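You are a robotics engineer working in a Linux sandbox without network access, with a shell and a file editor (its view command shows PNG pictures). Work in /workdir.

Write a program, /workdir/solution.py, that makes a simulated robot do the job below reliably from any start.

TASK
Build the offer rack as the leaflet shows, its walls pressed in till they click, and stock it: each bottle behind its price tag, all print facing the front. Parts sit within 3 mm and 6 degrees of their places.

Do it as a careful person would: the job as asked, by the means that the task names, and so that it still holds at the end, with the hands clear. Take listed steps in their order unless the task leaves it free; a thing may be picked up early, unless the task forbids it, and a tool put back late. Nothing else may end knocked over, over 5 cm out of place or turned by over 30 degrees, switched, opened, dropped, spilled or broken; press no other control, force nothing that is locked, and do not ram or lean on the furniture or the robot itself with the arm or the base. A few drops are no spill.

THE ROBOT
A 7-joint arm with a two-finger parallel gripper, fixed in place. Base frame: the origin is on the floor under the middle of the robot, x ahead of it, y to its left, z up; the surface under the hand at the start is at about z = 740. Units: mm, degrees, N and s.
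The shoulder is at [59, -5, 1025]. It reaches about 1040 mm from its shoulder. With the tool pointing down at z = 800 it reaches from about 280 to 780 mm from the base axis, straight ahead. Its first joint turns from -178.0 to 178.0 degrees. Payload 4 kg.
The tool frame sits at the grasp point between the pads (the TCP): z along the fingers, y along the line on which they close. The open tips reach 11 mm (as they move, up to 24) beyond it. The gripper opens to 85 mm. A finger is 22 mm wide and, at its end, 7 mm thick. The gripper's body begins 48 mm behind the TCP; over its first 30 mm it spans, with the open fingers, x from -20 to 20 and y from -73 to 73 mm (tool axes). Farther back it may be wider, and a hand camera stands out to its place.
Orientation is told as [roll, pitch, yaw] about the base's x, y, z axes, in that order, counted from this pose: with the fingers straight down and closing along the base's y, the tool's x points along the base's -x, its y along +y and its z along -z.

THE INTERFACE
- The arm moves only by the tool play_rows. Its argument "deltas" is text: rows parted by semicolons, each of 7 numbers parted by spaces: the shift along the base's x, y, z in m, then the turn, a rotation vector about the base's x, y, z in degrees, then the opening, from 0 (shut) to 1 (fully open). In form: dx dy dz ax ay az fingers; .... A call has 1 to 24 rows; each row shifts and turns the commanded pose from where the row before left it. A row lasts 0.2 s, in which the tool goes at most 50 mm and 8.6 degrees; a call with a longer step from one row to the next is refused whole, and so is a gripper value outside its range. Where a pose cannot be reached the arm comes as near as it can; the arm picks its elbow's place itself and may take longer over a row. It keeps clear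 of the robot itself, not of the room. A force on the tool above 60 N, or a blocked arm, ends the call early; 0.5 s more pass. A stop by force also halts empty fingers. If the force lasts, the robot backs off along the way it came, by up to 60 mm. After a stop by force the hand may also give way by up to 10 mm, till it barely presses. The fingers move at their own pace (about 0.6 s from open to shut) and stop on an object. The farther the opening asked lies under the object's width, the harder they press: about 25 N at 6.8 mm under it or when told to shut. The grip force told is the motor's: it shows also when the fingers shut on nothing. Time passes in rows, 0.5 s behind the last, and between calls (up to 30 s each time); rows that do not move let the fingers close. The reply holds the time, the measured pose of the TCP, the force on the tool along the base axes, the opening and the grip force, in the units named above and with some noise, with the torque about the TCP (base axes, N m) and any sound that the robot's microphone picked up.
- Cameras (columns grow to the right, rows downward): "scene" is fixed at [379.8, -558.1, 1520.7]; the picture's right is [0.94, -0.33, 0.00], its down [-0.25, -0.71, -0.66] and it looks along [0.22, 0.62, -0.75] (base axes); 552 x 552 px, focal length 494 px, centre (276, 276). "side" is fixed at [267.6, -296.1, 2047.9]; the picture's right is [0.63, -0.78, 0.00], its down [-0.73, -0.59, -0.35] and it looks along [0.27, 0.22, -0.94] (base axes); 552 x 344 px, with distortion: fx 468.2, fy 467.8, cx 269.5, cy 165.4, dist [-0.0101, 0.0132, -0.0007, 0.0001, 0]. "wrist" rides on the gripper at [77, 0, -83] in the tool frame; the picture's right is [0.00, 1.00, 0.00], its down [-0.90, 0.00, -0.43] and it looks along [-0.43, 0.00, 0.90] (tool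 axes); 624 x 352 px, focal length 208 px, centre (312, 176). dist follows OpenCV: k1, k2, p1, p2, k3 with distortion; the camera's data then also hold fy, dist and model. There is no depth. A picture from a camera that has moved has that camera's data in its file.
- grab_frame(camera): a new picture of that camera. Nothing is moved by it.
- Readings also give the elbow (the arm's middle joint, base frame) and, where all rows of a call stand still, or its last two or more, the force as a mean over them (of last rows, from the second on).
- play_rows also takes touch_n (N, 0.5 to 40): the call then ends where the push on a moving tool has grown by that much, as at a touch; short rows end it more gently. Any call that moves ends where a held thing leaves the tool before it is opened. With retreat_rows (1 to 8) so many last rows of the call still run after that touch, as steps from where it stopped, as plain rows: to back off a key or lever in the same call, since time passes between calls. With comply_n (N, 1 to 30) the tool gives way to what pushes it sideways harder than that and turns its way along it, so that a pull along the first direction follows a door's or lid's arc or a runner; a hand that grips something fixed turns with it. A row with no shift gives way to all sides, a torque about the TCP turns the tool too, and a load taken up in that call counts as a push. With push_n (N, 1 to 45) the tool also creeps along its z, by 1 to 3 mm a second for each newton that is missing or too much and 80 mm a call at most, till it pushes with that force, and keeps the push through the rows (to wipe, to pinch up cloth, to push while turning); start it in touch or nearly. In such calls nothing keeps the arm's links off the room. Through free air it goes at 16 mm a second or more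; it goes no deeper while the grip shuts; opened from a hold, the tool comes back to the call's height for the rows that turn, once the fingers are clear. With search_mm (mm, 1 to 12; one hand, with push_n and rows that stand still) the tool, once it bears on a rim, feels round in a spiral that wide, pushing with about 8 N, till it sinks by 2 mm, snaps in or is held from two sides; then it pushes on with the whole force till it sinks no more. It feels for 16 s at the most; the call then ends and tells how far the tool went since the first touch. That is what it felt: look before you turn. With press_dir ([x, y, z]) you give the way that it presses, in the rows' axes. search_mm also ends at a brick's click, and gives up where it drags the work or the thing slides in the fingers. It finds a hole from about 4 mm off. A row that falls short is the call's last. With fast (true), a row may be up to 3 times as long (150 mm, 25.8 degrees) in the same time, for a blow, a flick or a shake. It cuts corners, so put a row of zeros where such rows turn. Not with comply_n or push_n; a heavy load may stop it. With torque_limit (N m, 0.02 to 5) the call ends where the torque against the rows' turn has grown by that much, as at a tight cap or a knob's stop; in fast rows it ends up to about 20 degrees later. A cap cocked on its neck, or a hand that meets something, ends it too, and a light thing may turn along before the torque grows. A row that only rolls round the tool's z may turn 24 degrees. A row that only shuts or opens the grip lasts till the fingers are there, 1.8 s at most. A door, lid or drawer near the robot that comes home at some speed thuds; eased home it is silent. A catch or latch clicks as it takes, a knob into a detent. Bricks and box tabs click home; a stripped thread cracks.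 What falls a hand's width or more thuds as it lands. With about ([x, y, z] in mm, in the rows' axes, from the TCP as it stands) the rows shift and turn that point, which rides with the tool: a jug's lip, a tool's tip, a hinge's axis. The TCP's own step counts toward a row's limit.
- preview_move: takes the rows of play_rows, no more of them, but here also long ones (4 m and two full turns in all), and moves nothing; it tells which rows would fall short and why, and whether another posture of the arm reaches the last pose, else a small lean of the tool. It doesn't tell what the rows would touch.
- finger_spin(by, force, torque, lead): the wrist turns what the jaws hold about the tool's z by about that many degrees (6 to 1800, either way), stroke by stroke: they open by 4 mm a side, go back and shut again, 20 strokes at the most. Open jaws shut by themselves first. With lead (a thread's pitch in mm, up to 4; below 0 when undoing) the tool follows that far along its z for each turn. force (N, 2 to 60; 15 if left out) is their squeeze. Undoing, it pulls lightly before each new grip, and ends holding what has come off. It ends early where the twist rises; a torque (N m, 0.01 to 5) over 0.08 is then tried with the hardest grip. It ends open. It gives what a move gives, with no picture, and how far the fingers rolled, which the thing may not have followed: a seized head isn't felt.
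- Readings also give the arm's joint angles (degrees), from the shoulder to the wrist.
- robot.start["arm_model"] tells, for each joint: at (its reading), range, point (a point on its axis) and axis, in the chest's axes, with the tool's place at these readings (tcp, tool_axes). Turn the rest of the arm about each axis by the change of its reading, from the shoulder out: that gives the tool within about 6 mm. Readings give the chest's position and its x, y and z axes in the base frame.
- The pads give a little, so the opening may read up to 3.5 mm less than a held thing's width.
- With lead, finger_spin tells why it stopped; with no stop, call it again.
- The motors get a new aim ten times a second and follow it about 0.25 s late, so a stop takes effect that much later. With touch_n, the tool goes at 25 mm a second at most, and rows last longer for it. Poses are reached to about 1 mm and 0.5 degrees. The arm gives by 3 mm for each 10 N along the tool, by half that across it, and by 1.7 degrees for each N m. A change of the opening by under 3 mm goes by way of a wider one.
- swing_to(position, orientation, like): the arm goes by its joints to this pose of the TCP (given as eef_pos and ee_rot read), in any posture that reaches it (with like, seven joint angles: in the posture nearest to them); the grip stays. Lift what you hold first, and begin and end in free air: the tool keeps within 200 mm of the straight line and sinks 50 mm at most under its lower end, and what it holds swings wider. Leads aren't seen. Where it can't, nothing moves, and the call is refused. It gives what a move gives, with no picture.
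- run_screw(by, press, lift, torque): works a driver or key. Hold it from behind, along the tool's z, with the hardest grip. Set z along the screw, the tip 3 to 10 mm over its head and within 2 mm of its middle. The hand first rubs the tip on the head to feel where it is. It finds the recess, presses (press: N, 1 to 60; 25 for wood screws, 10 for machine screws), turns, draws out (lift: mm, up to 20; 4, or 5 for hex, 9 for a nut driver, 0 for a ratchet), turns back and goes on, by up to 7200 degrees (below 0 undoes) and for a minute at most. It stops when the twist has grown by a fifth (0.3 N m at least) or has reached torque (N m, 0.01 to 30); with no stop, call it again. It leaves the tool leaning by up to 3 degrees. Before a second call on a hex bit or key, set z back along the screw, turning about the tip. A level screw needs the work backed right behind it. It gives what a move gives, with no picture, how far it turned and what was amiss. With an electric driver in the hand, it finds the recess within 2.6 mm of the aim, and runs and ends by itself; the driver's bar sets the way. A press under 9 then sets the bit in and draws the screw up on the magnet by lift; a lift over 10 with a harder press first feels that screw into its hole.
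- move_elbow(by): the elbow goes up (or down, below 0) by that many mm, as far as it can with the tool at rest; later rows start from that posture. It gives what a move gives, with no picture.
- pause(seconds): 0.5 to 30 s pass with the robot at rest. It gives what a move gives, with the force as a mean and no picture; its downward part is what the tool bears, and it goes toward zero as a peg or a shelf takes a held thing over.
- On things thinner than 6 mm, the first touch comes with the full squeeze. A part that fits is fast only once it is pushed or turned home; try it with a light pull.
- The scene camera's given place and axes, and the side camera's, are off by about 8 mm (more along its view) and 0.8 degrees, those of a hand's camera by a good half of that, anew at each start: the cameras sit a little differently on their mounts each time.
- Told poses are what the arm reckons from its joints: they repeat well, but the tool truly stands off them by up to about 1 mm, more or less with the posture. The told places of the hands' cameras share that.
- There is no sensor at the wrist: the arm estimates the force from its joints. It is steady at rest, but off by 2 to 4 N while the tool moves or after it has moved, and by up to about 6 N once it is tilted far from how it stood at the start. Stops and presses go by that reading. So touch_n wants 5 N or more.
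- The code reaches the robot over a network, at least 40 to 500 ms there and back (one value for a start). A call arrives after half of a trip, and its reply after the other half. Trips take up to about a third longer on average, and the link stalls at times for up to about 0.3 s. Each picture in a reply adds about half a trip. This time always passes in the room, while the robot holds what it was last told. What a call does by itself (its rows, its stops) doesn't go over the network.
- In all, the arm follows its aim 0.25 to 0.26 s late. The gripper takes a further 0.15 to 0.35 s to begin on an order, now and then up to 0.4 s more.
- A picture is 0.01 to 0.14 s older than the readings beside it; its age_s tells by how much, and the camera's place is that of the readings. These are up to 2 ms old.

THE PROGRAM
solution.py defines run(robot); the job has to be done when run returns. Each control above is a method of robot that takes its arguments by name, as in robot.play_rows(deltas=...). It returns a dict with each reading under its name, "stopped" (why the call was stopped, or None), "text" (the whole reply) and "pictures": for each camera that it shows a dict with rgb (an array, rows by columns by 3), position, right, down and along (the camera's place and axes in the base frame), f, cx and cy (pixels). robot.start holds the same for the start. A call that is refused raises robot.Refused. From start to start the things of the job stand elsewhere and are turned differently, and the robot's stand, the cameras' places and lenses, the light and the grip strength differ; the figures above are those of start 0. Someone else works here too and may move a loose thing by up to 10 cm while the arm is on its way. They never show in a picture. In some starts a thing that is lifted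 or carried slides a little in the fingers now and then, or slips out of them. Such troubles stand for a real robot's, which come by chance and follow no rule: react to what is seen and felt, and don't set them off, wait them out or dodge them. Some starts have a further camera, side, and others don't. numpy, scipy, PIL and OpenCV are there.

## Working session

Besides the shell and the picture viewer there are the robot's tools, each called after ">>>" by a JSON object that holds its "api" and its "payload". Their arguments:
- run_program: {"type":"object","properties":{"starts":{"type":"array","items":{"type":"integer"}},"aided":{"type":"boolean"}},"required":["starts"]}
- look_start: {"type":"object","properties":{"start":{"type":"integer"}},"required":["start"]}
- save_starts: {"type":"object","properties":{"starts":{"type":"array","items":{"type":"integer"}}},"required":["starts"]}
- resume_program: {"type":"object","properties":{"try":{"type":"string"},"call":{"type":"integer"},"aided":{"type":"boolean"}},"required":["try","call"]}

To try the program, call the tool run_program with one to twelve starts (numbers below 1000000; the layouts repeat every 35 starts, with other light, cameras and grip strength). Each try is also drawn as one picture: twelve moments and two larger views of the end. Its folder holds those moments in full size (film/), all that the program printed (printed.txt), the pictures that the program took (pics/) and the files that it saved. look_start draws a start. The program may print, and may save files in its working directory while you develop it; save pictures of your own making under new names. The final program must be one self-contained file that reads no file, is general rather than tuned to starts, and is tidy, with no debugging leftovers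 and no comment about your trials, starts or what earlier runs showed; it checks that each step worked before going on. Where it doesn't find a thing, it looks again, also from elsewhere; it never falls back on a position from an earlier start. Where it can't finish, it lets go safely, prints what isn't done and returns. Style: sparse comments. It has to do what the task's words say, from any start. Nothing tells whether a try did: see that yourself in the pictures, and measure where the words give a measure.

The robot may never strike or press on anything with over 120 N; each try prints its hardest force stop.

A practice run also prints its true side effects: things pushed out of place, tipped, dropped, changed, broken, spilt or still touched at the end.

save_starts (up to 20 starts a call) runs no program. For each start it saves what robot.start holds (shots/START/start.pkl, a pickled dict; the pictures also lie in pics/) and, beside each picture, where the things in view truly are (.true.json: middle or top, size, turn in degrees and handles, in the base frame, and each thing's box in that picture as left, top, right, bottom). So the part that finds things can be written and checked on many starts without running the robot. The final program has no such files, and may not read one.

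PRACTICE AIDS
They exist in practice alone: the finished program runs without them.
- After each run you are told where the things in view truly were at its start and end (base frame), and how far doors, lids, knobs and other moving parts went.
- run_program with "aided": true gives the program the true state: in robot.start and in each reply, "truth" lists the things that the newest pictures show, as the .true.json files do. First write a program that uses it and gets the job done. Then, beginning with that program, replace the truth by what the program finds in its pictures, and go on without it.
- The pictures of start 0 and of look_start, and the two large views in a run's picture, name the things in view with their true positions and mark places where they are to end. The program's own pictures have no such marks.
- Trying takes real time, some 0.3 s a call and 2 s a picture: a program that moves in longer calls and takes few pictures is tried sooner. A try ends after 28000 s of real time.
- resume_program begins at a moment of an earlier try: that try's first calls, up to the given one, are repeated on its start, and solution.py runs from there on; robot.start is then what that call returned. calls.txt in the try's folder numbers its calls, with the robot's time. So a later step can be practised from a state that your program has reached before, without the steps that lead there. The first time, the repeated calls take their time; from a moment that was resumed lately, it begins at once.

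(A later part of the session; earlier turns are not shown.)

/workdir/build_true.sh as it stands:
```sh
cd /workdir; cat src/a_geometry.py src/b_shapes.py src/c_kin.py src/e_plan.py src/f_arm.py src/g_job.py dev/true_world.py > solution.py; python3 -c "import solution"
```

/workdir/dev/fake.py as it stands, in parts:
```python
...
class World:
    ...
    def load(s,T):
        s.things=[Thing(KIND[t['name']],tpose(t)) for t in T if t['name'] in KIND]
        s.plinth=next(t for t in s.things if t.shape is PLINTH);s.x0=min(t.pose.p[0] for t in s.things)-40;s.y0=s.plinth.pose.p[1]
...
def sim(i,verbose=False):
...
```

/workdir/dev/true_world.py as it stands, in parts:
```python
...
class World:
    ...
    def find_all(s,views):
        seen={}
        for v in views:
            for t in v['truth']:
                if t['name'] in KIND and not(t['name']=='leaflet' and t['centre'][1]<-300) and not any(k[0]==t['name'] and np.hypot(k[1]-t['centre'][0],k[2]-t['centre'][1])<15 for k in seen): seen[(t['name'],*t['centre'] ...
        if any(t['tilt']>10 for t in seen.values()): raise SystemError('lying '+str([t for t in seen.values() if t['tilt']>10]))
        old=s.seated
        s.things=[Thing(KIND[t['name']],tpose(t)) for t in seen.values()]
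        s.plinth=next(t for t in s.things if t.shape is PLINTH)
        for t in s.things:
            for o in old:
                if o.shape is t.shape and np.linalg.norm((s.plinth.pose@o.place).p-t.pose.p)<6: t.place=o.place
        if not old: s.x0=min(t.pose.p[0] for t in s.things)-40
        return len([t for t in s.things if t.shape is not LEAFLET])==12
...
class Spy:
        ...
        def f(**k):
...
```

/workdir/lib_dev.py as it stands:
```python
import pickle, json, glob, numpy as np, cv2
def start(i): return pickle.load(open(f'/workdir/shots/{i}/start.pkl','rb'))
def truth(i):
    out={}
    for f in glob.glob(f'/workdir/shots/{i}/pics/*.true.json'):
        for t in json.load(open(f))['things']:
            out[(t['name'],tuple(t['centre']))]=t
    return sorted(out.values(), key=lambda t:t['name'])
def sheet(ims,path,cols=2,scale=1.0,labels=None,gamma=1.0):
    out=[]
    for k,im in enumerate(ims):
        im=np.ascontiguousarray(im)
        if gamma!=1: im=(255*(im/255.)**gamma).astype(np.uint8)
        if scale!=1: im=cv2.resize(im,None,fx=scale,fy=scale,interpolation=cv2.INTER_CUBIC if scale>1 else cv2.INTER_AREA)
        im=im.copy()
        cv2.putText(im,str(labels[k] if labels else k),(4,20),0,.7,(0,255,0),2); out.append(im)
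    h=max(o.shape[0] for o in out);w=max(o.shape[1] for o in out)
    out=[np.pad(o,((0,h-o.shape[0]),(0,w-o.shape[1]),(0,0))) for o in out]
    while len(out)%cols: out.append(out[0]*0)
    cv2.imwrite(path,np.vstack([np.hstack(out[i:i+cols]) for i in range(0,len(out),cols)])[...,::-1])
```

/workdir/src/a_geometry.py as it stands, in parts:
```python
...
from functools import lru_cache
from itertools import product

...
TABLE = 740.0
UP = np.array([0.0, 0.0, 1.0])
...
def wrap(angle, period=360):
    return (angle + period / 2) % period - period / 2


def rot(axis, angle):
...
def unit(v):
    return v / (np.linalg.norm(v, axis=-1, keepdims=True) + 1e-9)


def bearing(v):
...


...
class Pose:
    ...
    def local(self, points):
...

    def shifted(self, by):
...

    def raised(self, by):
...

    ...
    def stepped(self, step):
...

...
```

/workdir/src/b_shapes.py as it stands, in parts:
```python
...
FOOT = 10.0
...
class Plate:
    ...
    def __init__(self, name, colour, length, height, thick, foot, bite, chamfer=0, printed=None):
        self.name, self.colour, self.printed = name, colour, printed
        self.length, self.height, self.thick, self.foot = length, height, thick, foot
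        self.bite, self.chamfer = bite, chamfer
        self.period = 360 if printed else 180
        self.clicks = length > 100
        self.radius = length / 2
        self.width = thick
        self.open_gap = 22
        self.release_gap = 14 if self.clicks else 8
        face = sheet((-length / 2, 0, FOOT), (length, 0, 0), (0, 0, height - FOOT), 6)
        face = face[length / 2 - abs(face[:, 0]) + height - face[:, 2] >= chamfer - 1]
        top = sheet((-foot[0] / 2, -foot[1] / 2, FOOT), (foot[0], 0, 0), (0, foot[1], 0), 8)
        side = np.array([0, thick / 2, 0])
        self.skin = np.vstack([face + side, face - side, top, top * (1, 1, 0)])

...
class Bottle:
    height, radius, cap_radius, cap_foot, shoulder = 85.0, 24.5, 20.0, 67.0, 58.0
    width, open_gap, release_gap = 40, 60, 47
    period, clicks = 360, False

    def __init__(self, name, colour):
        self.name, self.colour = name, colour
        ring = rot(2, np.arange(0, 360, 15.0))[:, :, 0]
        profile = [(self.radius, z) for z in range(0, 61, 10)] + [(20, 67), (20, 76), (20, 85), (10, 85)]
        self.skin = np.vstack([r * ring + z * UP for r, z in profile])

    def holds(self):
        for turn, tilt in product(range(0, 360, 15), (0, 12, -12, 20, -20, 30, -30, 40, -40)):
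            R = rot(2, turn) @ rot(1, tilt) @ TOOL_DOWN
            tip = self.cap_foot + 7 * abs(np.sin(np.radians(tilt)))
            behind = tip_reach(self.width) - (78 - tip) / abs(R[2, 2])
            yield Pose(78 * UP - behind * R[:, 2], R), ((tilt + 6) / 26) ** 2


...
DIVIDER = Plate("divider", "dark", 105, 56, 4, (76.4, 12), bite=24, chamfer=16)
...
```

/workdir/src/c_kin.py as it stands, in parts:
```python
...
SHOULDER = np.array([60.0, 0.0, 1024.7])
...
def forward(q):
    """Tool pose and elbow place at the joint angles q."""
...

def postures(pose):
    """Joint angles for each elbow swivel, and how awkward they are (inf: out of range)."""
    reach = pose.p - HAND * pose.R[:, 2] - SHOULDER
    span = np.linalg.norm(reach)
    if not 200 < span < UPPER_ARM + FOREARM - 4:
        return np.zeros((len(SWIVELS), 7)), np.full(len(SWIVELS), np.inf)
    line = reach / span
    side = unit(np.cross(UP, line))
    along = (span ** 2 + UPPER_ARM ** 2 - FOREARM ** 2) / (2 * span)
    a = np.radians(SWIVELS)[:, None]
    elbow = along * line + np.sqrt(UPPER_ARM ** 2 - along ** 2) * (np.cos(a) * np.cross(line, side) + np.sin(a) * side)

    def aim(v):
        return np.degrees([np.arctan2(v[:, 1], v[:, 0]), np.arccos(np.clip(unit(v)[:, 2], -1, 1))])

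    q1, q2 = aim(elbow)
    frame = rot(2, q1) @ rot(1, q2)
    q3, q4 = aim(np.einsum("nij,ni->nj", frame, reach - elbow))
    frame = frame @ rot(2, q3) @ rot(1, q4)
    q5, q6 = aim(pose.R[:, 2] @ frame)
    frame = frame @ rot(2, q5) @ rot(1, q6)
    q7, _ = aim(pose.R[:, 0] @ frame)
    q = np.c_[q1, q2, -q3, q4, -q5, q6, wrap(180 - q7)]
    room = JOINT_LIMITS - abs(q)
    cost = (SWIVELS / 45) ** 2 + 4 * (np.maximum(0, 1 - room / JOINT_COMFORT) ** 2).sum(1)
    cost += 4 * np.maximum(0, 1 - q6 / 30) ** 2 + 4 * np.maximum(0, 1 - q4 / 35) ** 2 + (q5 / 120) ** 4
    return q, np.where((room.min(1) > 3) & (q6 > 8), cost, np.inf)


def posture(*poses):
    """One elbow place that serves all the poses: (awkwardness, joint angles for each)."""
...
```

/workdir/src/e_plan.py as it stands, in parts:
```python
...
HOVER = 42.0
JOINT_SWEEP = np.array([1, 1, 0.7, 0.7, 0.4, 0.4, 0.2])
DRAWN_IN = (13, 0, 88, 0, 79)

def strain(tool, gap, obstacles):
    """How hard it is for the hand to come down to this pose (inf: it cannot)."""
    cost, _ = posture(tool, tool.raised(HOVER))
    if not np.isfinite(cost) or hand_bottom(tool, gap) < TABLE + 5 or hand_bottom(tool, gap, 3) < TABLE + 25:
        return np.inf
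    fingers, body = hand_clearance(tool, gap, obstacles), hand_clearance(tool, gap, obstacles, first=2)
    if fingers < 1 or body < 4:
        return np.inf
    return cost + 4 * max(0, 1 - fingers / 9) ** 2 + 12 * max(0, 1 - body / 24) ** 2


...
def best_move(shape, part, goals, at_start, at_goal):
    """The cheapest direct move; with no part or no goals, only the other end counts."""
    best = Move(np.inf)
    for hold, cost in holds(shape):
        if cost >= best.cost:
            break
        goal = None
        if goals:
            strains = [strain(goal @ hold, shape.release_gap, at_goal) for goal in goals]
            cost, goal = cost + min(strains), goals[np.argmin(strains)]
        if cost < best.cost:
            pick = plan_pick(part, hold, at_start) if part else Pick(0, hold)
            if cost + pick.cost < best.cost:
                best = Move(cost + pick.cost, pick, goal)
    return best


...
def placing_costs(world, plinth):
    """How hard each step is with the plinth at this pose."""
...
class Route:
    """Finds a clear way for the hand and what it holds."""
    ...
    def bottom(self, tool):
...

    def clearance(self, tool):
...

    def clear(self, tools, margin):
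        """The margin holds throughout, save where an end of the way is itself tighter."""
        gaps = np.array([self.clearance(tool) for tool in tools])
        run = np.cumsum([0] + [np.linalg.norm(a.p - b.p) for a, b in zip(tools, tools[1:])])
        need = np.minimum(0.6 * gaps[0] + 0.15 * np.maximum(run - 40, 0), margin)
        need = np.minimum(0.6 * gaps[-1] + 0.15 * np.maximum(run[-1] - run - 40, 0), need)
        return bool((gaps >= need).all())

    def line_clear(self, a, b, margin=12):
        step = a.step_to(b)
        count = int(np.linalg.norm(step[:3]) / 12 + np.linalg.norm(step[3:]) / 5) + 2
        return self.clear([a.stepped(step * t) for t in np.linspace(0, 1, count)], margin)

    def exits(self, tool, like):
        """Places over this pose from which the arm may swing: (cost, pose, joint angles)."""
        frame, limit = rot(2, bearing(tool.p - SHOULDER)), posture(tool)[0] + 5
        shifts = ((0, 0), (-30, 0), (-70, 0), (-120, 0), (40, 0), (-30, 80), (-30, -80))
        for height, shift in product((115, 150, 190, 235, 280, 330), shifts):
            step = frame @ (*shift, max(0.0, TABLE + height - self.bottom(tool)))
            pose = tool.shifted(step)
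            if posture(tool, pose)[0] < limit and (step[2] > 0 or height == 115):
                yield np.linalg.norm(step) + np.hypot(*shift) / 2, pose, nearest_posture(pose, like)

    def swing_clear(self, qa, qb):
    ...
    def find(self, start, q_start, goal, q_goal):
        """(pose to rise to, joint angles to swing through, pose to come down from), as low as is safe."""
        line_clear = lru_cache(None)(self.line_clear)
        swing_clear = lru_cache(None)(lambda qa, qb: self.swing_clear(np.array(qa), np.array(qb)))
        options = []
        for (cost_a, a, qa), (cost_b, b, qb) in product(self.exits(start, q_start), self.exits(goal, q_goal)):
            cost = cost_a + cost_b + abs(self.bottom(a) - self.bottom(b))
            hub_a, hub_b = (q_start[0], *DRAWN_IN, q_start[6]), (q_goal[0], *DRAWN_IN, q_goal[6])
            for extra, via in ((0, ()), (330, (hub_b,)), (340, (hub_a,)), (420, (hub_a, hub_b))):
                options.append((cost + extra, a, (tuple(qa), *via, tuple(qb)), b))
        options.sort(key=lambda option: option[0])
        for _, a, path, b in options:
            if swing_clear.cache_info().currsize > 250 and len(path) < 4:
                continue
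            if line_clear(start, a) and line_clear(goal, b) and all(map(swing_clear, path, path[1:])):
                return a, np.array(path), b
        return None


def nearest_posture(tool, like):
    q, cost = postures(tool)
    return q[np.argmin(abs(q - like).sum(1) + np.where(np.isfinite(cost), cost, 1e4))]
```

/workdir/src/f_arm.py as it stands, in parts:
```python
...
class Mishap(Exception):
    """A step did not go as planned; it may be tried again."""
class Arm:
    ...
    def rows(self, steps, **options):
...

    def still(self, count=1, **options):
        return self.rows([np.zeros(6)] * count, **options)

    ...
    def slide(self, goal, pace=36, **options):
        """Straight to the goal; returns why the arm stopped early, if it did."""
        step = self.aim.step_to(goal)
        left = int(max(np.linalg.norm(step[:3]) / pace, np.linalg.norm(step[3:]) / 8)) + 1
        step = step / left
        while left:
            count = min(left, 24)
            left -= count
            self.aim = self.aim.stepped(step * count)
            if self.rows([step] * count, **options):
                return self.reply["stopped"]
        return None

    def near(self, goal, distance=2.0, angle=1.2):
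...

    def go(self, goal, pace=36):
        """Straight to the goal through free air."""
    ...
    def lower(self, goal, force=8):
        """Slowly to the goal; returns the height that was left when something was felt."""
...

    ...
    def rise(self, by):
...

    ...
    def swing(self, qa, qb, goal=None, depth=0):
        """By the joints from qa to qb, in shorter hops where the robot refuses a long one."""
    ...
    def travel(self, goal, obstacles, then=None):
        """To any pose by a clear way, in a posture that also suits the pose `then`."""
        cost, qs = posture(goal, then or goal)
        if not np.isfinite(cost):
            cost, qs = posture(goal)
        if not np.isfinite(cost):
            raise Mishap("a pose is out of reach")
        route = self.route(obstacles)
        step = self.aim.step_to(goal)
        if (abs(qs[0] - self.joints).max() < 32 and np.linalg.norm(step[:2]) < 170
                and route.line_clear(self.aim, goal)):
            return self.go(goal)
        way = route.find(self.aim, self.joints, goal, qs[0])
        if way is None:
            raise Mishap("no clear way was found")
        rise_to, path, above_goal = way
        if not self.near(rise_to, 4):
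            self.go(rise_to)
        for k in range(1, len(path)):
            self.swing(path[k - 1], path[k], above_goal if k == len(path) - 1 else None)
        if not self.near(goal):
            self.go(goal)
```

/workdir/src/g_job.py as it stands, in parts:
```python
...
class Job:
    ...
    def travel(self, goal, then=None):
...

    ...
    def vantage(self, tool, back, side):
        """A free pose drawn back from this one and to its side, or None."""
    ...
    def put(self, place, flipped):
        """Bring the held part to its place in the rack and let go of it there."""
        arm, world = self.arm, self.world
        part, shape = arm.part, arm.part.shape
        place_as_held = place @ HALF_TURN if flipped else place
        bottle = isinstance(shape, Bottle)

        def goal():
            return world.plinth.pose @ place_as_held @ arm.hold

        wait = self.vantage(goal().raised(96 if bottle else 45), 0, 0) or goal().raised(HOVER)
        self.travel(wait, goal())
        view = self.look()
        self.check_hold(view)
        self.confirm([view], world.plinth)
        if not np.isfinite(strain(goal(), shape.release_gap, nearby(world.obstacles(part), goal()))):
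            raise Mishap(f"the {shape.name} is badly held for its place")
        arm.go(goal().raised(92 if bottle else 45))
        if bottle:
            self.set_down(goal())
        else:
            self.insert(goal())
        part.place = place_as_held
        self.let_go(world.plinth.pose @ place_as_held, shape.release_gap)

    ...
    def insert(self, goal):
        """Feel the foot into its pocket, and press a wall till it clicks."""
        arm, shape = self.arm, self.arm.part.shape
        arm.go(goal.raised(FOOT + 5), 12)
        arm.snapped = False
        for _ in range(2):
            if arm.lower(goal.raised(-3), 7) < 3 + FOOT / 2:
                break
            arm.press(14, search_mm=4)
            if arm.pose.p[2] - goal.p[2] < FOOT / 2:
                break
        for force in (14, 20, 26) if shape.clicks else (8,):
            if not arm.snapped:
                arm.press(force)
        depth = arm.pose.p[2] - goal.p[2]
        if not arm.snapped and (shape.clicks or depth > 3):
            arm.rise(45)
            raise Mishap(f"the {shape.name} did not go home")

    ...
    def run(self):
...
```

```bash
cd /workdir && kill -- -$(cat /tmp/bash_jobs.1000/0dab1175f612/pid) 2>/dev/null; python3 - <<'EOF'
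s=open('src/e_plan.py').read()
s=s.replace("""(cost, pose, joint angles).\"\"\"""","""(cost, height, pose, joint angles).\"\"\"""")
s=s.replace("""        for height, shift in product((115, 150, 190, 235, 280, 330), shifts):
            step = frame @ (*shift, max(0.0, TABLE + height - self.bottom(tool)))
            pose = tool.shifted(step)
            if posture(tool, pose)[0] < limit and (step[2] > 0 or height == 115):
                yield np.linalg.norm(step) + np.hypot(*shift) / 2, pose, nearest_posture(pose, like)
""","""        now = self.bottom(tool) - TABLE
        for height, shift in product(np.unique(np.maximum((115, 150, 190, 235, 280, 330), now)), shifts):
            step = frame @ (*shift, height - now)
            pose = tool.shifted(step)
            if posture(tool, pose)[0] < limit:
                yield np.linalg.norm(step) + np.hypot(*shift) / 2, height, pose, tuple(nearest_posture(pose, like))
""")
s=s.replace("""        for (cost_a, a, qa), (cost_b, b, qb) in product(self.exits(start, q_start), self.exits(goal, q_goal)):
            cost = cost_a + cost_b + abs(self.bottom(a) - self.bottom(b))
            hub_a, hub_b = (q_start[0], *DRAWN_IN, q_start[6]), (q_goal[0], *DRAWN_IN, q_goal[6])
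""","""        hub_a, hub_b = (q_start[0], *DRAWN_IN, q_start[6]), (q_goal[0], *DRAWN_IN, q_goal[6])
        for (cost_a, za, a, qa), (cost_b, zb, b, qb) in product(self.exits(start, q_start), self.exits(goal, q_goal)):
            cost = cost_a + cost_b + abs(za - zb)
""").replace("(tuple(qa), *via, tuple(qb))","(qa, *via, qb)")
open('src/e_plan.py','w').write(s)
s=open('src/c_kin.py').read()
s=s.replace("def postures(pose):","@lru_cache(maxsize=256)\ndef postures(pose):")
open('src/c_kin.py','w').write(s)
EOF
cat > /tmp/dbg.py <<'EOF'
import sys; sys.argv=['x']; 
exec(open('/workdir/dev/fake.py').read().split("if __name__")[0])
of=Route.find
def find(self,start,qs,goal,qg):
    w=of(self,start,qs,goal,qg)
    if w is None:
        print([f.name for f in traceback.extract_stack()][3:])
        print('start',start.p.round(),qs.round(),'goal',goal.p.round(),qg.round(),'cl',self.clearance(start),self.clearance(goal))
        for p,q in((start,qs),(goal,qg)):
            print([(int(h),(a.p-p.p).round()[:2].tolist(),self.line_clear(p,a),int(self.clearance(a))) for c,h,a,_ in self.exits(p,q)][::2])
        raise SystemError
    return w
Route.find=find
traceback.print_exc=lambda:None
import cProfile,pstats
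cProfile.run('sim(4)','/tmp/prof');pstats.Stats('/tmp/prof').sort_stats('cumtime').print_stats(18)
EOF
python3 /tmp/dbg.py | cut -c1-900
```

```text
['run', 'runctx', '<module>', 'sim', 'run', 'install', 'put', 'travel', 'travel', 'find']
start [476.  83. 872.] [ -2.  32.  -0. 103. -23.  55. -56.] goal [539. 335. 894.] [ 33.  63.   0.  33.  -4. 104. -13.] cl 42.0 3.063516467995345
[(115, [0.0, 0.0], True, 60), (115, [-69.0, -14.0], True, 60), (115, [39.0, 8.0], True, 39), (115, [-14.0, -84.0], True, 60), (150, [-29.0, -6.0], True, 60), (150, [-118.0, -23.0], True, 60), (150, [-45.0, 73.0], True, 60), (190, [0.0, 0.0], True, 60), (190, [-69.0, -14.0], True, 60), (190, [39.0, 8.0], True, 60), (190, [-14.0, -84.0], True, 60), (235, [-29.0, -6.0], True, 60), (235, [-118.0, -23.0], True, 60), (235, [-45.0, 73.0], True, 60), (280, [0.0, 0.0], True, 60), (280, [-69.0, -14.0], True, 60), (280, [39.0, 8.0], True, 60), (280, [-14.0, -84.0], True, 60), (330, [-29.0, -6.0], True, 60), (330, [-118.0, -23.0], True, 60), (330, [-45.0, 73.0], True, 60)]
[(115, [0.0, 0.0], True, 3), (115, [-57.0, -40.0], False, 12), (115, [-70.0, 48.0], False, 5), (150, [-25.0, -17.0], False, 1), (150, [-98.0, -69.0], False, 60), (150, [21.0, -83.0], False, 3), (190, [-98.0, -69.0], False, 60)]
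Wed Dec 23 17:23:56 2026    /tmp/prof

         13544509 function calls (13451123 primitive calls) in 43.316 seconds

   Ordered by: cumulative time
   List reduced from 432 to 18 due to restriction <18>

   ncalls  tottime  percall  cumtime  percall filename:lineno(function)
        1    0.000    0.000   43.320   43.320 {built-in method builtins.exec}
        1    0.000    0.000   43.320   43.320 <string>:1(<module>)
        1    0.000    0.000   43.320   43.320 <string>:49(sim)
        1    0.000    0.000   43.318   43.318 <string>:965(run)
       10    0.000    0.000   39.988    3.999 <string>:945(install)
       67    0.001    0.000   32.820    0.490 <string>:733(travel)
       67    0.001    0.000   32.811    0.490 <string>:687(travel)
       38    0.024    0.001   32.490    0.855 /tmp/dbg.py:4(find)
       38    0.116    0.003   32.183    0.847 <string>:549(find)
     1361    0.005    0.000   29.870    0.022 {built-in method builtins.all}
     1198    0.027    0.000   29.865    0.025 <string>:552(<lambda>)
     1198    0.055    0.000   29.837    0.025 <string>:545(swing_clear)
    80263    2.449    0.000   26.433    0.000 <string>:288(hand_clearance)
     1558    0.160    0.000   26.253    0.017 <string>:521(clear)
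    72873    3.033    0.000   25.953    0.000 <string>:517(clearance)
       10    0.001    0.000   25.312    2.531 <string>:809(take)
    80263   12.210    0.000   20.524    0.000 <string>:283(box_distance)
       21    0.000    0.000   18.425    0.877 <string>:740(views_from)
```

```bash
cd /workdir && python3 - <<'EOF'
s=open('src/e_plan.py').read()
s=s.replace("""        gaps = np.array([self.clearance(tool) for tool in tools])
        run = np.cumsum([0] + [np.linalg.norm(a.p - b.p) for a, b in zip(tools, tools[1:])])
        need = np.minimum(0.6 * gaps[0] + 0.15 * np.maximum(run - 40, 0), margin)
        need = np.minimum(0.6 * gaps[-1] + 0.15 * np.maximum(run[-1] - run - 40, 0), need)
        return bool((gaps >= need).all())
""","""        run = np.cumsum([0] + [np.linalg.norm(a.p - b.p) for a, b in zip(tools, tools[1:])])
        need = np.minimum(0.6 * self.clearance(tools[0]) + 0.15 * np.maximum(run - 40, 0), margin)
        need = np.minimum(0.6 * self.clearance(tools[-1]) + 0.15 * np.maximum(run[-1] - run - 40, 0), need)
        coarse_first = sorted(range(len(tools)), key=lambda k: -(k & -k))
        return all(self.clearance(tools[k]) >= need[k] for k in coarse_first)
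""")
s=s.replace("shifts = ((0, 0), (-30, 0), (-70, 0), (-120, 0), (40, 0), (-30, 80), (-30, -80))","shifts = ((0, 0), (-30, 0), (-70, 0), (-120, 0), (40, 0), (-30, 80), (-30, -80), (10, 45), (10, -45))")
open('src/e_plan.py','w').write(s)
s=open('src/g_job.py').read()
s=s.replace("""        wait = self.vantage(goal().raised(96 if bottle else 45), 0, 0) or goal().raised(HOVER)
""","""        over = 76 if bottle else 58 if shape is DIVIDER else 40
        off_header = -world.plinth.pose.R[:, 1] * (18 if shape is DIVIDER or bottle else 0)
        wait = goal().raised(over + 14 * bottle).shifted(off_header)
""").replace("""        arm.go(goal().raised(92 if bottle else 45))
""","""        arm.go(goal().raised(over + 14 * bottle))
""").replace("""        arm.go(goal.raised(FOOT + 5), 12)
        arm.snapped = False
""","""        arm.snapped = False
        if arm.lower(goal.raised(FOOT + 4), 7) > 3:
            arm.rise(45)
            raise Mishap(f"the {shape.name} met something on its way down")
""")
open('src/g_job.py','w').write(s)
s=open('dev/true_world.py').read()
s=s.replace("""        if any(t['tilt']>10 for t in seen.values()): raise SystemError('lying '+str([t for t in seen.values() if t['tilt']>10]))
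""","""        lying=[t for t in seen.values() if t['tilt']>10]
        if lying: raise SystemError('lying '+str([(t['name'],t['centre'],t['tilt']) for t in lying]))
""")
open('dev/true_world.py','w').write(s)
EOF
export OMP_NUM_THREADS=1; (python3 dev/fake.py 4 22 28 30 32 34 > /tmp/f0.txt 2>&1 &  python3 dev/fake.py 19 21 29 31 33 24 > /tmp/f1.txt 2>&1; wait); cat /tmp/f0.txt /tmp/f1.txt; sh build_true.sh
```

```text
a pose is out of reach
a pose is out of reach
a pose is out of reach
a pose is out of reach
a pose is out of reach
4 seated 7 t 629 pics 102 bad 0 cpu 24.9
22 seated 11 t 520 pics 76 bad 0 cpu 26.9
a pose is out of reach
a pose is out of reach
a pose is out of reach
a pose is out of reach
a pose is out of reach
28 seated 7 t 624 pics 103 bad 0 cpu 32.8
30 seated 11 t 446 pics 76 bad 0 cpu 10.5
32 seated 11 t 478 pics 76 bad 0 cpu 19.6
34 seated 11 t 554 pics 75 bad 0 cpu 19.4
19 seated 11 t 529 pics 78 bad 0 cpu 32.5
21 seated 11 t 514 pics 76 bad 0 cpu 31.9
a pose is out of reach
a pose is out of reach
a pose is out of reach
a pose is out of reach
a pose is out of reach
29 seated 7 t 582 pics 102 bad 0 cpu 17.9
31 seated 11 t 455 pics 76 bad 0 cpu 15.5
33 seated 11 t 468 pics 76 bad 0 cpu 18.8
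24 seated 11 t 536 pics 76 bad 0 cpu 24.3
```

```bash
cd /workdir && python3 - <<'EOF'
s=open('src/e_plan.py').read()
s=s.replace("def strain(tool, gap, obstacles):","def strain(tool, gap, obstacles, lift=HOVER):").replace("cost, _ = posture(tool, tool.raised(HOVER))","cost, _ = posture(tool, tool.raised(lift))")
s=s.replace("strains = [strain(goal @ hold, shape.release_gap, at_goal) for goal in goals]","strains = [strain(goal @ hold, shape.release_gap, at_goal, shape.lift) for goal in goals]")
open('src/e_plan.py','w').write(s)
s=open('src/b_shapes.py').read()
s=s.replace("        self.open_gap = 22\n","        self.open_gap, self.lift = 22, 58 if chamfer else 42\n")
s=s.replace("width, open_gap, release_gap = 40, 60, 47","width, open_gap, release_gap, lift = 40, 60, 47, 62")
open('src/b_shapes.py','w').write(s)
s=open('src/g_job.py').read()
i=s.index("        over = 76 if"); j=s.index("        self.travel(wait, goal())")
s=s[:i]+"""        front = -world.plinth.pose.R[:, 1]
        for extra, away in ((30, 18), (0, 18), (0, 8), (0, 0)):
            wait = goal().raised(shape.lift + extra * bottle).shifted(away * front * (shape.lift > HOVER))
            if posture(goal(), wait)[0] < posture(goal())[0] + 4:
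                break
"""+s[j:]
s=s.replace("arm.go(goal().raised(over + 14 * bottle))","arm.go(goal().raised(shape.lift + extra * bottle))")
open('src/g_job.py','w').write(s)
EOF
export OMP_NUM_THREADS=1; (python3 dev/fake.py 4 28 0 > /tmp/f0.txt 2>&1 &  python3 dev/fake.py 29 7 3 > /tmp/f1.txt 2>&1; wait); cat /tmp/f0.txt /tmp/f1.txt; sh build_true.sh
```

```text
no clear way was found
no clear way was found
no clear way was found
no clear way was found
no clear way was found
4 seated 9 t 689 pics 113 bad 0 cpu 29.9
28 seated 11 t 571 pics 84 bad 0 cpu 36.4
0 seated 11 t 540 pics 76 bad 0 cpu 19.8
29 seated 11 t 512 pics 74 bad 0 cpu 18.8
no clear way was found
no clear way was found
no clear way was found
no clear way was found
no clear way was found
7 seated 9 t 655 pics 113 bad 0 cpu 35.2
3 seated 11 t 492 pics 76 bad 0 cpu 20.9
```

```bash
cd /workdir && sed -i 's/^import cProfile.*//; s/^cProfile.run.*/sim(4);sim(7)/; s/\[::2\])/)/' /tmp/dbg.py && sed -i "s/        raise SystemError/        print(job_ref[0].world.plinth.pose.p,job_ref[0].world.plinth.pose.yaw,goal.lean,goal.R[:,2].round(2),goal.R[:,0].round(2));raise SystemError/; s/^of=Route.find/job_ref=[0];oi=Job.__init__\ndef ini(s,r): oi(s,r);job_ref[0]=s\nJob.__init__=ini\nof=Route.find/" /tmp/dbg.py; python3 /tmp/dbg.py | grep -v "^\[(115, \[0.0, 0.0\], True, 60" | cut -c1-700
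```

```text
['install', 'put', 'travel', 'travel', 'find']
start [476.  83. 872.] [ -2.  32.  -0. 103. -23.  55. -56.] goal [546. 338. 914.] [ 33.  65.   0.  25.  -5. 110. -13.] cl 42.0 11.032004946956759
[(115, [-25.0, -17.0], True, 0), (115, [-57.0, -40.0], False, 4), (115, [-99.0, -69.0], False, 51), (115, [-70.0, 49.0], False, 2), (115, [21.0, -83.0], False, 3), (150, [-25.0, -17.0], False, 6), (150, [-57.0, -40.0], False, 4), (150, [-99.0, -69.0], False, 53), (150, [-70.0, 49.0], False, 15), (190, [-57.0, -40.0], False, 4), (190, [-99.0, -69.0], False, 53), (235, [-99.0, -69.0], False, 60)]
[577. 318. 740.] 110.0 19.999999999999993 [-0.32 -0.12 -0.94] [ 0.88  0.32 -0.34]
['install', 'put', 'travel', 'travel', 'find']
start [495. -19. 872.] [-16.  28.   0. 110. -30.  43. -76.] goal [598. 287. 914.] [ 33.  69.  12.  15.  -3. 114.  26.] cl 42.0 14.611093556007633
[(115, [-26.0, -14.0], True, 2), (115, [-62.0, -33.0], False, 0), (115, [-106.0, -56.0], False, 36), (115, [-64.0, 57.0], True, 43), (115, [11.0, -85.0], False, 0), (150, [-62.0, -33.0], False, 2), (150, [-106.0, -56.0], False, 39), (150, [11.0, -85.0], False, 0), (190, [-62.0, -33.0], False, 2), (190, [-106.0, -56.0], False, 39), (235, [-106.0, -56.0], False, 52)]
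[629. 279. 740.] 144.0 19.999999999999993 [-0.2  -0.28 -0.94] [ 0.55  0.76 -0.34]
```

```bash
cd /workdir && python3 - <<'EOF'
s=open('src/e_plan.py').read()
i=s.index("    def exits(self, tool, like):"); j=s.index("def nearest_posture")
new='''    def exits(self, tool):
        """Ways from this pose into open air, shortest first; each is a list of poses."""
        frame = 38 * rot(2, bearing(tool.p - SHOULDER))
        tight, limit = min(14.0, 0.85 * self.clearance(tool)), posture(tool)[0] + 7
        order = count()
        queue, seen = [(0.0, next(order), (0, 0, 0), [])], set()
        while queue and len(seen) < 900:
            cost, _, cell, way = heappop(queue)
            if cell in seen:
                continue
            pose = tool.shifted(frame @ cell)
            if way and (posture(way[-1], pose)[0] > limit or self.clearance(pose) < tight):
                seen.add(cell)
                continue
            if way and not self.line_clear(way[-1], pose):
                continue
            seen.add(cell)
            way = way + [pose]
            if self.bottom(pose) > TABLE + 108 and self.clearance(pose) > 24:
                yield way
            for step in product((-1, 0, 1), (-1, 0, 1), (0, 1)):
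                length = np.hypot(*step[:2]) + 0.35 * step[2]
                heappush(queue, (cost + length, next(order), tuple(np.add(cell, step)), way))

    def shortened(self, way):
        far = next((k for k in range(len(way) - 1, 1, -1) if self.line_clear(way[0], way[k])), 1)
        return way[:1] + (self.shortened(way[far:]) if len(way) > 1 else [])

    def swing_clear(self, qa, qb):
        tools = [forward(q)[0] for q in np.linspace(qa, qb, int(abs(qb - qa) @ JOINT_SWEEP / 2.5) + 3)]
        return min(map(self.bottom, tools)) > TABLE + 100 and self.clear(tools, 32)

    def find(self, start, q_start, goal, q_goal):
        """(poses to rise by, joint angles to swing through, poses to come down by), as low as is safe."""
        outs, ins = self.exits(start), self.exits(goal)
        out, into = next(outs, None), next(ins, None)
        for height in (0, 140, 175, 210, 245, 280):
            while out and self.bottom(out[-1]) < TABLE + height:
                out = next(outs, None)
            while into and self.bottom(into[-1]) < TABLE + height:
                into = next(ins, None)
            if not out or not into:
                break
            path = [nearest_posture(out[-1], q_start), nearest_posture(into[-1], q_goal)]
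            if self.swing_clear(*path):
                return self.shortened(out), path, self.shortened(into)[::-1]
        ends = [self.draw_in(start, q_start), self.draw_in(goal, q_goal)]
        if None in ends or not self.swing_clear(ends[0][2], ends[1][2]):
            return None
        return ends[0][0], [*ends[0][1:], *ends[1][:0:-1]], ends[1][0][::-1]

    def draw_in(self, tool, like):
        """A way out and on to a posture high up near the robot."""
        for way in islice(self.exits(tool), 150):
            q = nearest_posture(way[-1], like)
            hub = np.r_[q[0], DRAWN_IN, q[6]]
            if self.swing_clear(q, hub):
                return self.shortened(way), q, hub
        return None


'''
s=s[:i]+new+s[j:]
s=s.replace("""        count = int(np.linalg.norm(step[:3]) / 12 + np.linalg.norm(step[3:]) / 5) + 2
        return self.clear([a.stepped(step * t) for t in np.linspace(0, 1, count)], margin)""","""        samples = int(np.linalg.norm(step[:3]) / 12 + np.linalg.norm(step[3:]) / 5) + 2
        return self.clear([a.stepped(step * t) for t in np.linspace(0, 1, samples)], margin)""")
open('src/e_plan.py','w').write(s)
s=open('src/a_geometry.py').read()
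s=s.replace("from itertools import product","from heapq import heappop, heappush\nfrom itertools import count, islice, product")
open('src/a_geometry.py','w').write(s)
s=open('src/f_arm.py').read()
i=s.index("        rise_to, path, above_goal = way")
s=s[:i]+'''        out, path, into = way
        for pose in out[1:]:
            self.go(pose)
        for k in range(1, len(path)):
            self.swing(path[k - 1], path[k], into[0] if k == len(path) - 1 else None)
        for pose in into:
            if not self.near(pose):
                self.go(pose)
'''
s=s.replace("def still(self, count=1, **options):\n        return self.rows([np.zeros(6)] * count, **options)","def still(self, rows=1, **options):\n        return self.rows([np.zeros(6)] * rows, **options)")
s=s.replace("""            count = min(left, 24)
            left -= count
            self.aim = self.aim.stepped(step * count)
            if self.rows([step] * count, **options):""","""            rows = min(left, 24)
            left -= rows
            self.aim = self.aim.stepped(step * rows)
            if self.rows([step] * rows, **options):""")
open('src/f_arm.py','w').write(s)
EOF
export OMP_NUM_THREADS=1; (python3 dev/fake.py 4 28 0 24 22 > /tmp/f0.txt 2>&1 &  python3 dev/fake.py 29 7 3 19 21 > /tmp/f1.txt 2>&1; wait); cat /tmp/f0.txt /tmp/f1.txt; sh build_true.sh
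```

```text
no clear way was found
no clear way was found
no clear way was found
no clear way was found
no clear way was found
4 seated 9 t 698 pics 113 bad 0 cpu 20.9
28 seated 11 t 574 pics 84 bad 0 cpu 35.1
0 seated 11 t 566 pics 76 bad 0 cpu 12.4
24 seated 11 t 523 pics 76 bad 0 cpu 15.1
22 seated 11 t 527 pics 76 bad 0 cpu 13.2
29 seated 11 t 509 pics 74 bad 0 cpu 13.3
no clear way was found
no clear way was found
no clear way was found
no clear way was found
no clear way was found
7 seated 7 t 561 pics 102 bad 0 cpu 25.2
3 seated 11 t 488 pics 76 bad 0 cpu 17.8
19 seated 11 t 539 pics 78 bad 0 cpu 20.1
21 seated 11 t 514 pics 76 bad 0 cpu 22.4
```

```bash
cd /workdir && cat > /tmp/pc.py <<'EOF'
import sys; sys.argv=['x']; 
exec(open('/workdir/dev/fake.py').read().split("if __name__")[0])
for i in range(35):
    w=World();w.load(lib_dev.truth(i));p=w.plinth.pose
    Bottle.lift=62;a=list(placing_costs(w,p))
    Bottle.lift=100;b=list(placing_costs(w,p))
    if max(a+b)>3: print(i,int(np.hypot(*p.p[:2])),int(wrap(p.yaw-90-bearing(p.p))),np.round(a,1).tolist(),np.round(b[7:],1).tolist())
EOF
python3 /tmp/pc.py
```

```text
0 505 166 [0.0, 0.0, 0.6, 0.5, 0.6, 4.0, 4.0, 1.5, 0.1, 4.1, 0.3] [1.5, 0.1, 4.1, 0.3]
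1 712 -120 [0.2, 0.4, 0.4, 0.4, 0.4, 5.5, 8.2, 0.9, 0.1, 3.3, 0.4] [0.9, 0.1, 3.3, 0.4]
2 630 -43 [0.0, 0.0, 0.4, 0.6, 0.4, 4.0, 4.0, 0.9, 0.1, 3.8, 0.3] [1.0, 0.1, 5.2, 0.3]
3 620 -107 [0.0, 0.0, 0.4, 0.4, 0.4, 4.2, 4.0, 0.9, 0.1, 3.3, 0.3] [0.9, 0.1, 3.3, 0.3]
4 658 -8 [0.0, 0.0, 0.4, 0.4, 0.5, 4.0, 4.0, 3.2, 0.1, 5.6, 0.3] [4.4, 0.1, 10.2, 0.4]
5 504 -3 [0.0, 0.0, 0.4, 0.4, 0.4, 4.0, 4.0, 0.9, 0.1, 3.3, 0.3] [0.9, 0.1, 3.3, 0.3]
6 696 116 [0.1, 0.0, 0.4, 3.1, 0.4, 4.0, 4.0, 0.9, 0.1, 3.3, 0.3] [0.9, 0.1, 3.3, 0.3]
7 688 30 [0.0, 0.0, 0.5, 1.0, 0.4, 4.0, 4.0, 8.1, 0.1, 5.6, 0.3] [9.0, 0.1, 7.2, 0.3]
8 534 -110 [0.0, 0.0, 0.4, 0.4, 0.4, 4.0, 4.0, 0.9, 0.1, 3.3, 0.3] [0.9, 0.1, 3.3, 0.3]
9 640 -114 [0.0, 0.0, 0.4, 0.4, 0.4, 4.0, 4.0, 0.9, 0.1, 3.3, 0.3] [0.9, 0.1, 3.3, 0.3]
10 675 59 [0.0, 0.1, 1.2, 0.6, 4.1, 4.0, 7.8, 3.2, 0.1, 4.4, 0.3] [3.6, 0.1, 4.5, 0.3]
11 518 123 [0.0, 0.0, 0.4, 0.4, 0.5, 4.0, 4.0, 0.9, 0.1, 3.4, 0.3] [0.9, 0.1, 3.4, 0.3]
12 603 -164 [0.0, 0.0, 0.5, 0.6, 0.4, 4.0, 4.0, 1.4, 0.1, 3.7, 0.3] [1.4, 0.1, 3.7, 0.3]
13 576 124 [0.0, 0.0, 0.4, 0.4, 0.4, 4.0, 4.0, 0.9, 0.1, 3.3, 0.3] [0.9, 0.1, 3.3, 0.3]
14 614 -119 [0.0, 0.0, 0.4, 0.4, 0.4, 4.0, 4.0, 0.9, 0.1, 3.3, 0.3] [0.9, 0.1, 3.3, 0.3]
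15 660 -107 [0.0, 0.0, 0.4, 0.4, 0.4, 4.0, 4.0, 0.9, 0.1, 3.3, 0.3] [0.9, 0.1, 3.3, 0.3]
16 773 151 [3.5, 0.0, 0.4, 4.1, 0.4, 4.0, 4.0, 0.9, 0.1, 3.3, 0.3] [0.9, 0.1, 3.3, 0.4]
17 436 -6 [0.0, 0.0, 0.4, 0.4, 0.4, 4.0, 4.0, 0.9, 0.1, 3.3, 0.3] [0.9, 0.1, 3.3, 0.3]
18 685 127 [0.1, 0.0, 0.4, 0.4, 0.4, 4.0, 4.0, 0.9, 0.1, 3.3, 0.3] [0.9, 0.1, 3.3, 0.3]
19 744 84 [0.1, 0.0, 0.6, inf, 0.4, 4.0, 4.0, 2.3, 0.3, 3.3, 0.3] [2.7, 0.7, 3.4, 0.3]
20 737 161 [3.6, 0.0, 0.4, 0.4, 0.5, 4.0, 4.0, 0.9, 0.1, 3.4, 0.3] [0.9, 0.1, 3.4, 0.3]
21 544 -127 [0.0, 0.0, 0.4, 0.5, 0.4, 4.0, 4.0, 0.9, 0.1, 3.3, 0.3] [0.9, 0.1, 3.3, 0.3]
22 594 67 [0.0, 0.0, 0.4, 0.4, 0.4, 4.0, 4.0, 0.9, 0.1, 3.3, 0.3] [0.9, 0.1, 3.3, 0.3]
23 575 -20 [0.0, 0.0, 0.4, 0.4, 3.3, 4.0, 4.0, 0.9, 0.1, 4.6, 0.3] [1.0, 0.1, 5.0, 0.3]
24 659 -100 [0.0, 0.0, 0.4, 0.4, 0.4, 4.0, 4.0, 0.9, 0.1, 3.3, 0.3] [0.9, 0.1, 3.3, 0.3]
25 615 125 [0.0, 0.0, 0.4, 0.4, 0.4, 4.0, 4.0, 0.9, 0.1, 3.3, 0.3] [0.9, 0.1, 3.3, 0.3]
26 687 170 [1.7, 0.0, 0.5, 0.4, 0.5, 4.0, 4.0, 1.0, 0.1, 3.6, 0.3] [1.0, 0.1, 3.6, 0.3]
27 434 -144 [0.0, 0.1, 0.6, 0.8, 0.6, 4.0, 4.0, 1.5, 0.1, 3.6, 0.3] [1.5, 0.1, 3.6, 0.3]
28 728 70 [0.0, 0.0, 0.5, inf, 0.4, 4.0, 4.0, 5.0, 0.4, 3.7, 0.3] [10.1, 0.8, 4.3, 0.3]
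29 654 -41 [0.0, 0.0, 0.4, 0.4, 0.5, 4.0, 4.0, 1.1, 0.1, 5.2, 0.3] [1.5, 0.1, 5.4, 0.3]
30 649 -3 [0.0, 0.0, 0.4, 0.4, 0.4, 4.0, 4.0, 3.1, 0.1, 5.2, 0.3] [3.7, 0.1, 6.1, 0.3]
31 525 -6 [0.0, 0.0, 0.4, 0.4, 0.4, 4.0, 4.0, 0.9, 0.1, 3.3, 0.3] [0.9, 0.1, 3.3, 0.3]
32 639 65 [0.0, 0.0, 0.4, 0.4, 0.4, 4.0, 4.0, 0.9, 0.1, 3.3, 0.3] [0.9, 0.1, 3.3, 0.3]
33 473 152 [0.0, 0.0, 0.6, 0.5, 0.6, 4.0, 4.0, 1.1, 0.1, 3.7, 0.3] [1.1, 0.1, 3.7, 0.3]
34 621 -155 [0.0, 0.0, 0.4, 0.5, 0.4, 4.0, 4.0, 1.1, 0.1, 3.5, 0.3] [1.1, 0.1, 3.5, 0.3]
```

```bash
cd /workdir && sed -i 's/lift = 40, 60, 47, 62/lift = 40, 60, 47, 94/' src/b_shapes.py && python3 - <<'EOF'
s=open('src/g_job.py').read()
i=s.index("        for extra, away in"); j=s.index("        self.travel(wait, goal())")
s=s[:i]+"""        for away in (22, 14, 7, 0):
            wait = goal().raised(shape.lift).shifted(away * front * (shape.lift > HOVER))
            if posture(goal(), wait)[0] < posture(goal())[0] + 6:
                break
"""+s[j:]
s=s.replace("shape.lift + extra * bottle","shape.lift")
open('src/g_job.py','w').write(s)
s=open('src/e_plan.py').read()
s=s.replace("self.clearance(pose) > 24:","self.clearance(pose) > 16:")
open('src/e_plan.py','w').write(s)
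EOF
export OMP_NUM_THREADS=1; (python3 dev/fake.py 4 28 10 30 1 > /tmp/f0.txt 2>&1 &  python3 dev/fake.py 29 7 2 19 23 > /tmp/f1.txt 2>&1; wait); cat /tmp/f0.txt /tmp/f1.txt; sh build_true.sh
```

```text
no clear way was found
no clear way was found
no clear way was found
no clear way was found
no clear way was found
4 seated 9 t 706 pics 113 bad 0 cpu 29.4
28 seated 11 t 568 pics 85 bad 0 cpu 27.4
10 seated 11 t 498 pics 76 bad 0 cpu 9.6
no clear way was found
no clear way was found
no clear way was found
no clear way was found
no clear way was found
30 seated 9 t 676 pics 114 bad 0 cpu 20.5
1 seated 11 t 514 pics 76 bad 0 cpu 12.0
29 seated 11 t 510 pics 75 bad 0 cpu 14.2
7 seated 11 t 476 pics 75 bad 0 cpu 18.3
2 seated 11 t 516 pics 76 bad 0 cpu 15.1
19 seated 11 t 538 pics 78 bad 0 cpu 18.9
no clear way was found
no clear way was found
no clear way was found
no clear way was found
no clear way was found
23 seated 9 t 669 pics 114 bad 0 cpu 22.5
```

```bash
cd /workdir && cat > /tmp/dbg.py <<'EOF'
import sys; sys.argv=['x']; 
exec(open('/workdir/dev/fake.py').read().split("if __name__")[0])
job_ref=[0];oi=Job.__init__
def ini(s,r): oi(s,r);job_ref[0]=s
Job.__init__=ini
of=Route.find
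def find(self,start,qs,goal,qg):
    w=of(self,start,qs,goal,qg)
    if w is None:
        print([f.name for f in traceback.extract_stack()][3:])
        print('start',start.p.round(),qs.round(),'goal',goal.p.round(),qg.round(),'cl',self.clearance(start),self.clearance(goal),posture(goal)[0])
        for p,q in((start,qs),(goal,qg)):
            e=list(self.exits(p))
            print(len(e),[((w[-1].p-p.p).round().tolist(),int(self.clearance(w[-1]))) for w in e[:6]],self.draw_in(p,q) is not None)
        pl=job_ref[0].world.plinth.pose;print(pl.p,pl.yaw,goal.lean,(goal.R[:,2]@pl.R).round(2),(goal.R[:,0]@pl.R).round(2),pl.local(goal.p))
        raise SystemError
    return w
Route.find=find
traceback.print_exc=lambda:None
sim(4);sim(30);sim(23)
EOF
python3 /tmp/dbg.py | cut -c1-700
```

```text
['install', 'put', 'travel', 'travel', 'find']
start [476.  83. 872.] [ -2.  32.  -0. 103. -23.  55. -56.] goal [539. 335. 946.] [ 33.  63.   0.  24.  -5. 113. -14.] cl 42.0 3.039484575221919 2.33338067339929
583 [([0.0, 0.0, 76.0], 60), ([0.0, 0.0, 114.0], 60), ([0.0, 0.0, 152.0], 60), ([-37.0, -7.0, 76.0], 60), ([7.0, -37.0, 76.0], 60), ([-7.0, 37.0, 76.0], 60)] True
0 [] False
[577. 318. 740.] 110.0 19.999999999999993 [ 0.    0.34 -0.94] [-0.   -0.94 -0.34] [ 29.5         30.10907373 206.06397078]
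['install', 'put', 'travel', 'travel', 'find']
start [764. 155. 872.] [  9.  52. -15.  61.  25.  51. 146.] goal [576. 268. 946.] [ 26.  62.   0.  25.  -3. 113.  -8.] cl 42.0 17.007012273853675 2.2898462581436627
463 [([0.0, 0.0, 76.0], 60), ([0.0, 0.0, 114.0], 60), ([0.0, 0.0, 152.0], 60), ([-37.0, -8.0, 76.0], 60), ([8.0, -37.0, 76.0], 60), ([-8.0, 37.0, 76.0], 60)] True
1 [([0.0, 0.0, 0.0], 17)] False
[601. 245. 740.] 109.0 19.999999999999993 [ 0.    0.34 -0.94] [-0.   -0.94 -0.34] [ 29.5         16.10907373 206.06397078]
['install', 'put', 'travel', 'travel', 'find']
start [ 412. -114.  872.] [-22.  21. -32. 136.  77.  39.  48.] goal [545. 201. 946.] [ 13.  58. -14.  39.  -1. 111. -26.] cl 42.0 22.80646712617879 1.3978423298244487
673 [([0.0, 0.0, 76.0], 60), ([0.0, 0.0, 114.0], 60), ([0.0, 0.0, 152.0], 60), ([-36.0, 12.0, 76.0], 60), ([-12.0, -36.0, 76.0], 60), ([12.0, 36.0, 76.0], 60)] True
1 [([0.0, 0.0, 0.0], 22)] False
[549. 171. 740.] 87.0 29.999999999999993 [ 0.    0.5  -0.87] [-0.   -0.87 -0.5 ] [ 29.5          5.83194032 205.54941816]
```

```bash
cd /workdir && python3 - <<'EOF'
s=open('src/e_plan.py').read()
s=s.replace("""        order = count()
        queue, seen = [(0.0, next(order), (0, 0, 0), [])], set()
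""","""        lean = np.cross(tool.R[:, 2], -UP)
        order = count()
        queue, seen = [(0.0, next(order), (0, 0, 0, 0), [])], set()
""")
s=s.replace("pose = tool.shifted(frame @ cell)","pose = tool.stepped(np.r_[frame @ cell[:3], 8 * cell[3] * unit(lean)])")
s=s.replace("""            for step in product((-1, 0, 1), (-1, 0, 1), (0, 1)):
                length = np.hypot(*step[:2]) + 0.35 * step[2]
                heappush""","""            for step in product((-1, 0, 1), (-1, 0, 1), (0, 1), range(1 + (8 * cell[3] + 5 < tool.lean))):
                length = np.hypot(*step[:2]) + 0.35 * step[2] + 1.5 * step[3]
                heappush""")
open('src/e_plan.py','w').write(s)
EOF
export OMP_NUM_THREADS=1; (python3 dev/fake.py 4 28 30  > /tmp/f0.txt 2>&1 &  python3 dev/fake.py 29 7 23 > /tmp/f1.txt 2>&1; wait); cat /tmp/f0.txt /tmp/f1.txt; sh build_true.sh
```

```text
4 seated 11 t 512 pics 75 bad 0 cpu 17.8
28 seated 11 t 568 pics 85 bad 0 cpu 28.5
30 seated 11 t 459 pics 76 bad 0 cpu 12.1
29 seated 11 t 510 pics 75 bad 0 cpu 15.7
7 seated 11 t 476 pics 75 bad 0 cpu 17.6
23 seated 11 t 490 pics 76 bad 0 cpu 10.9
```

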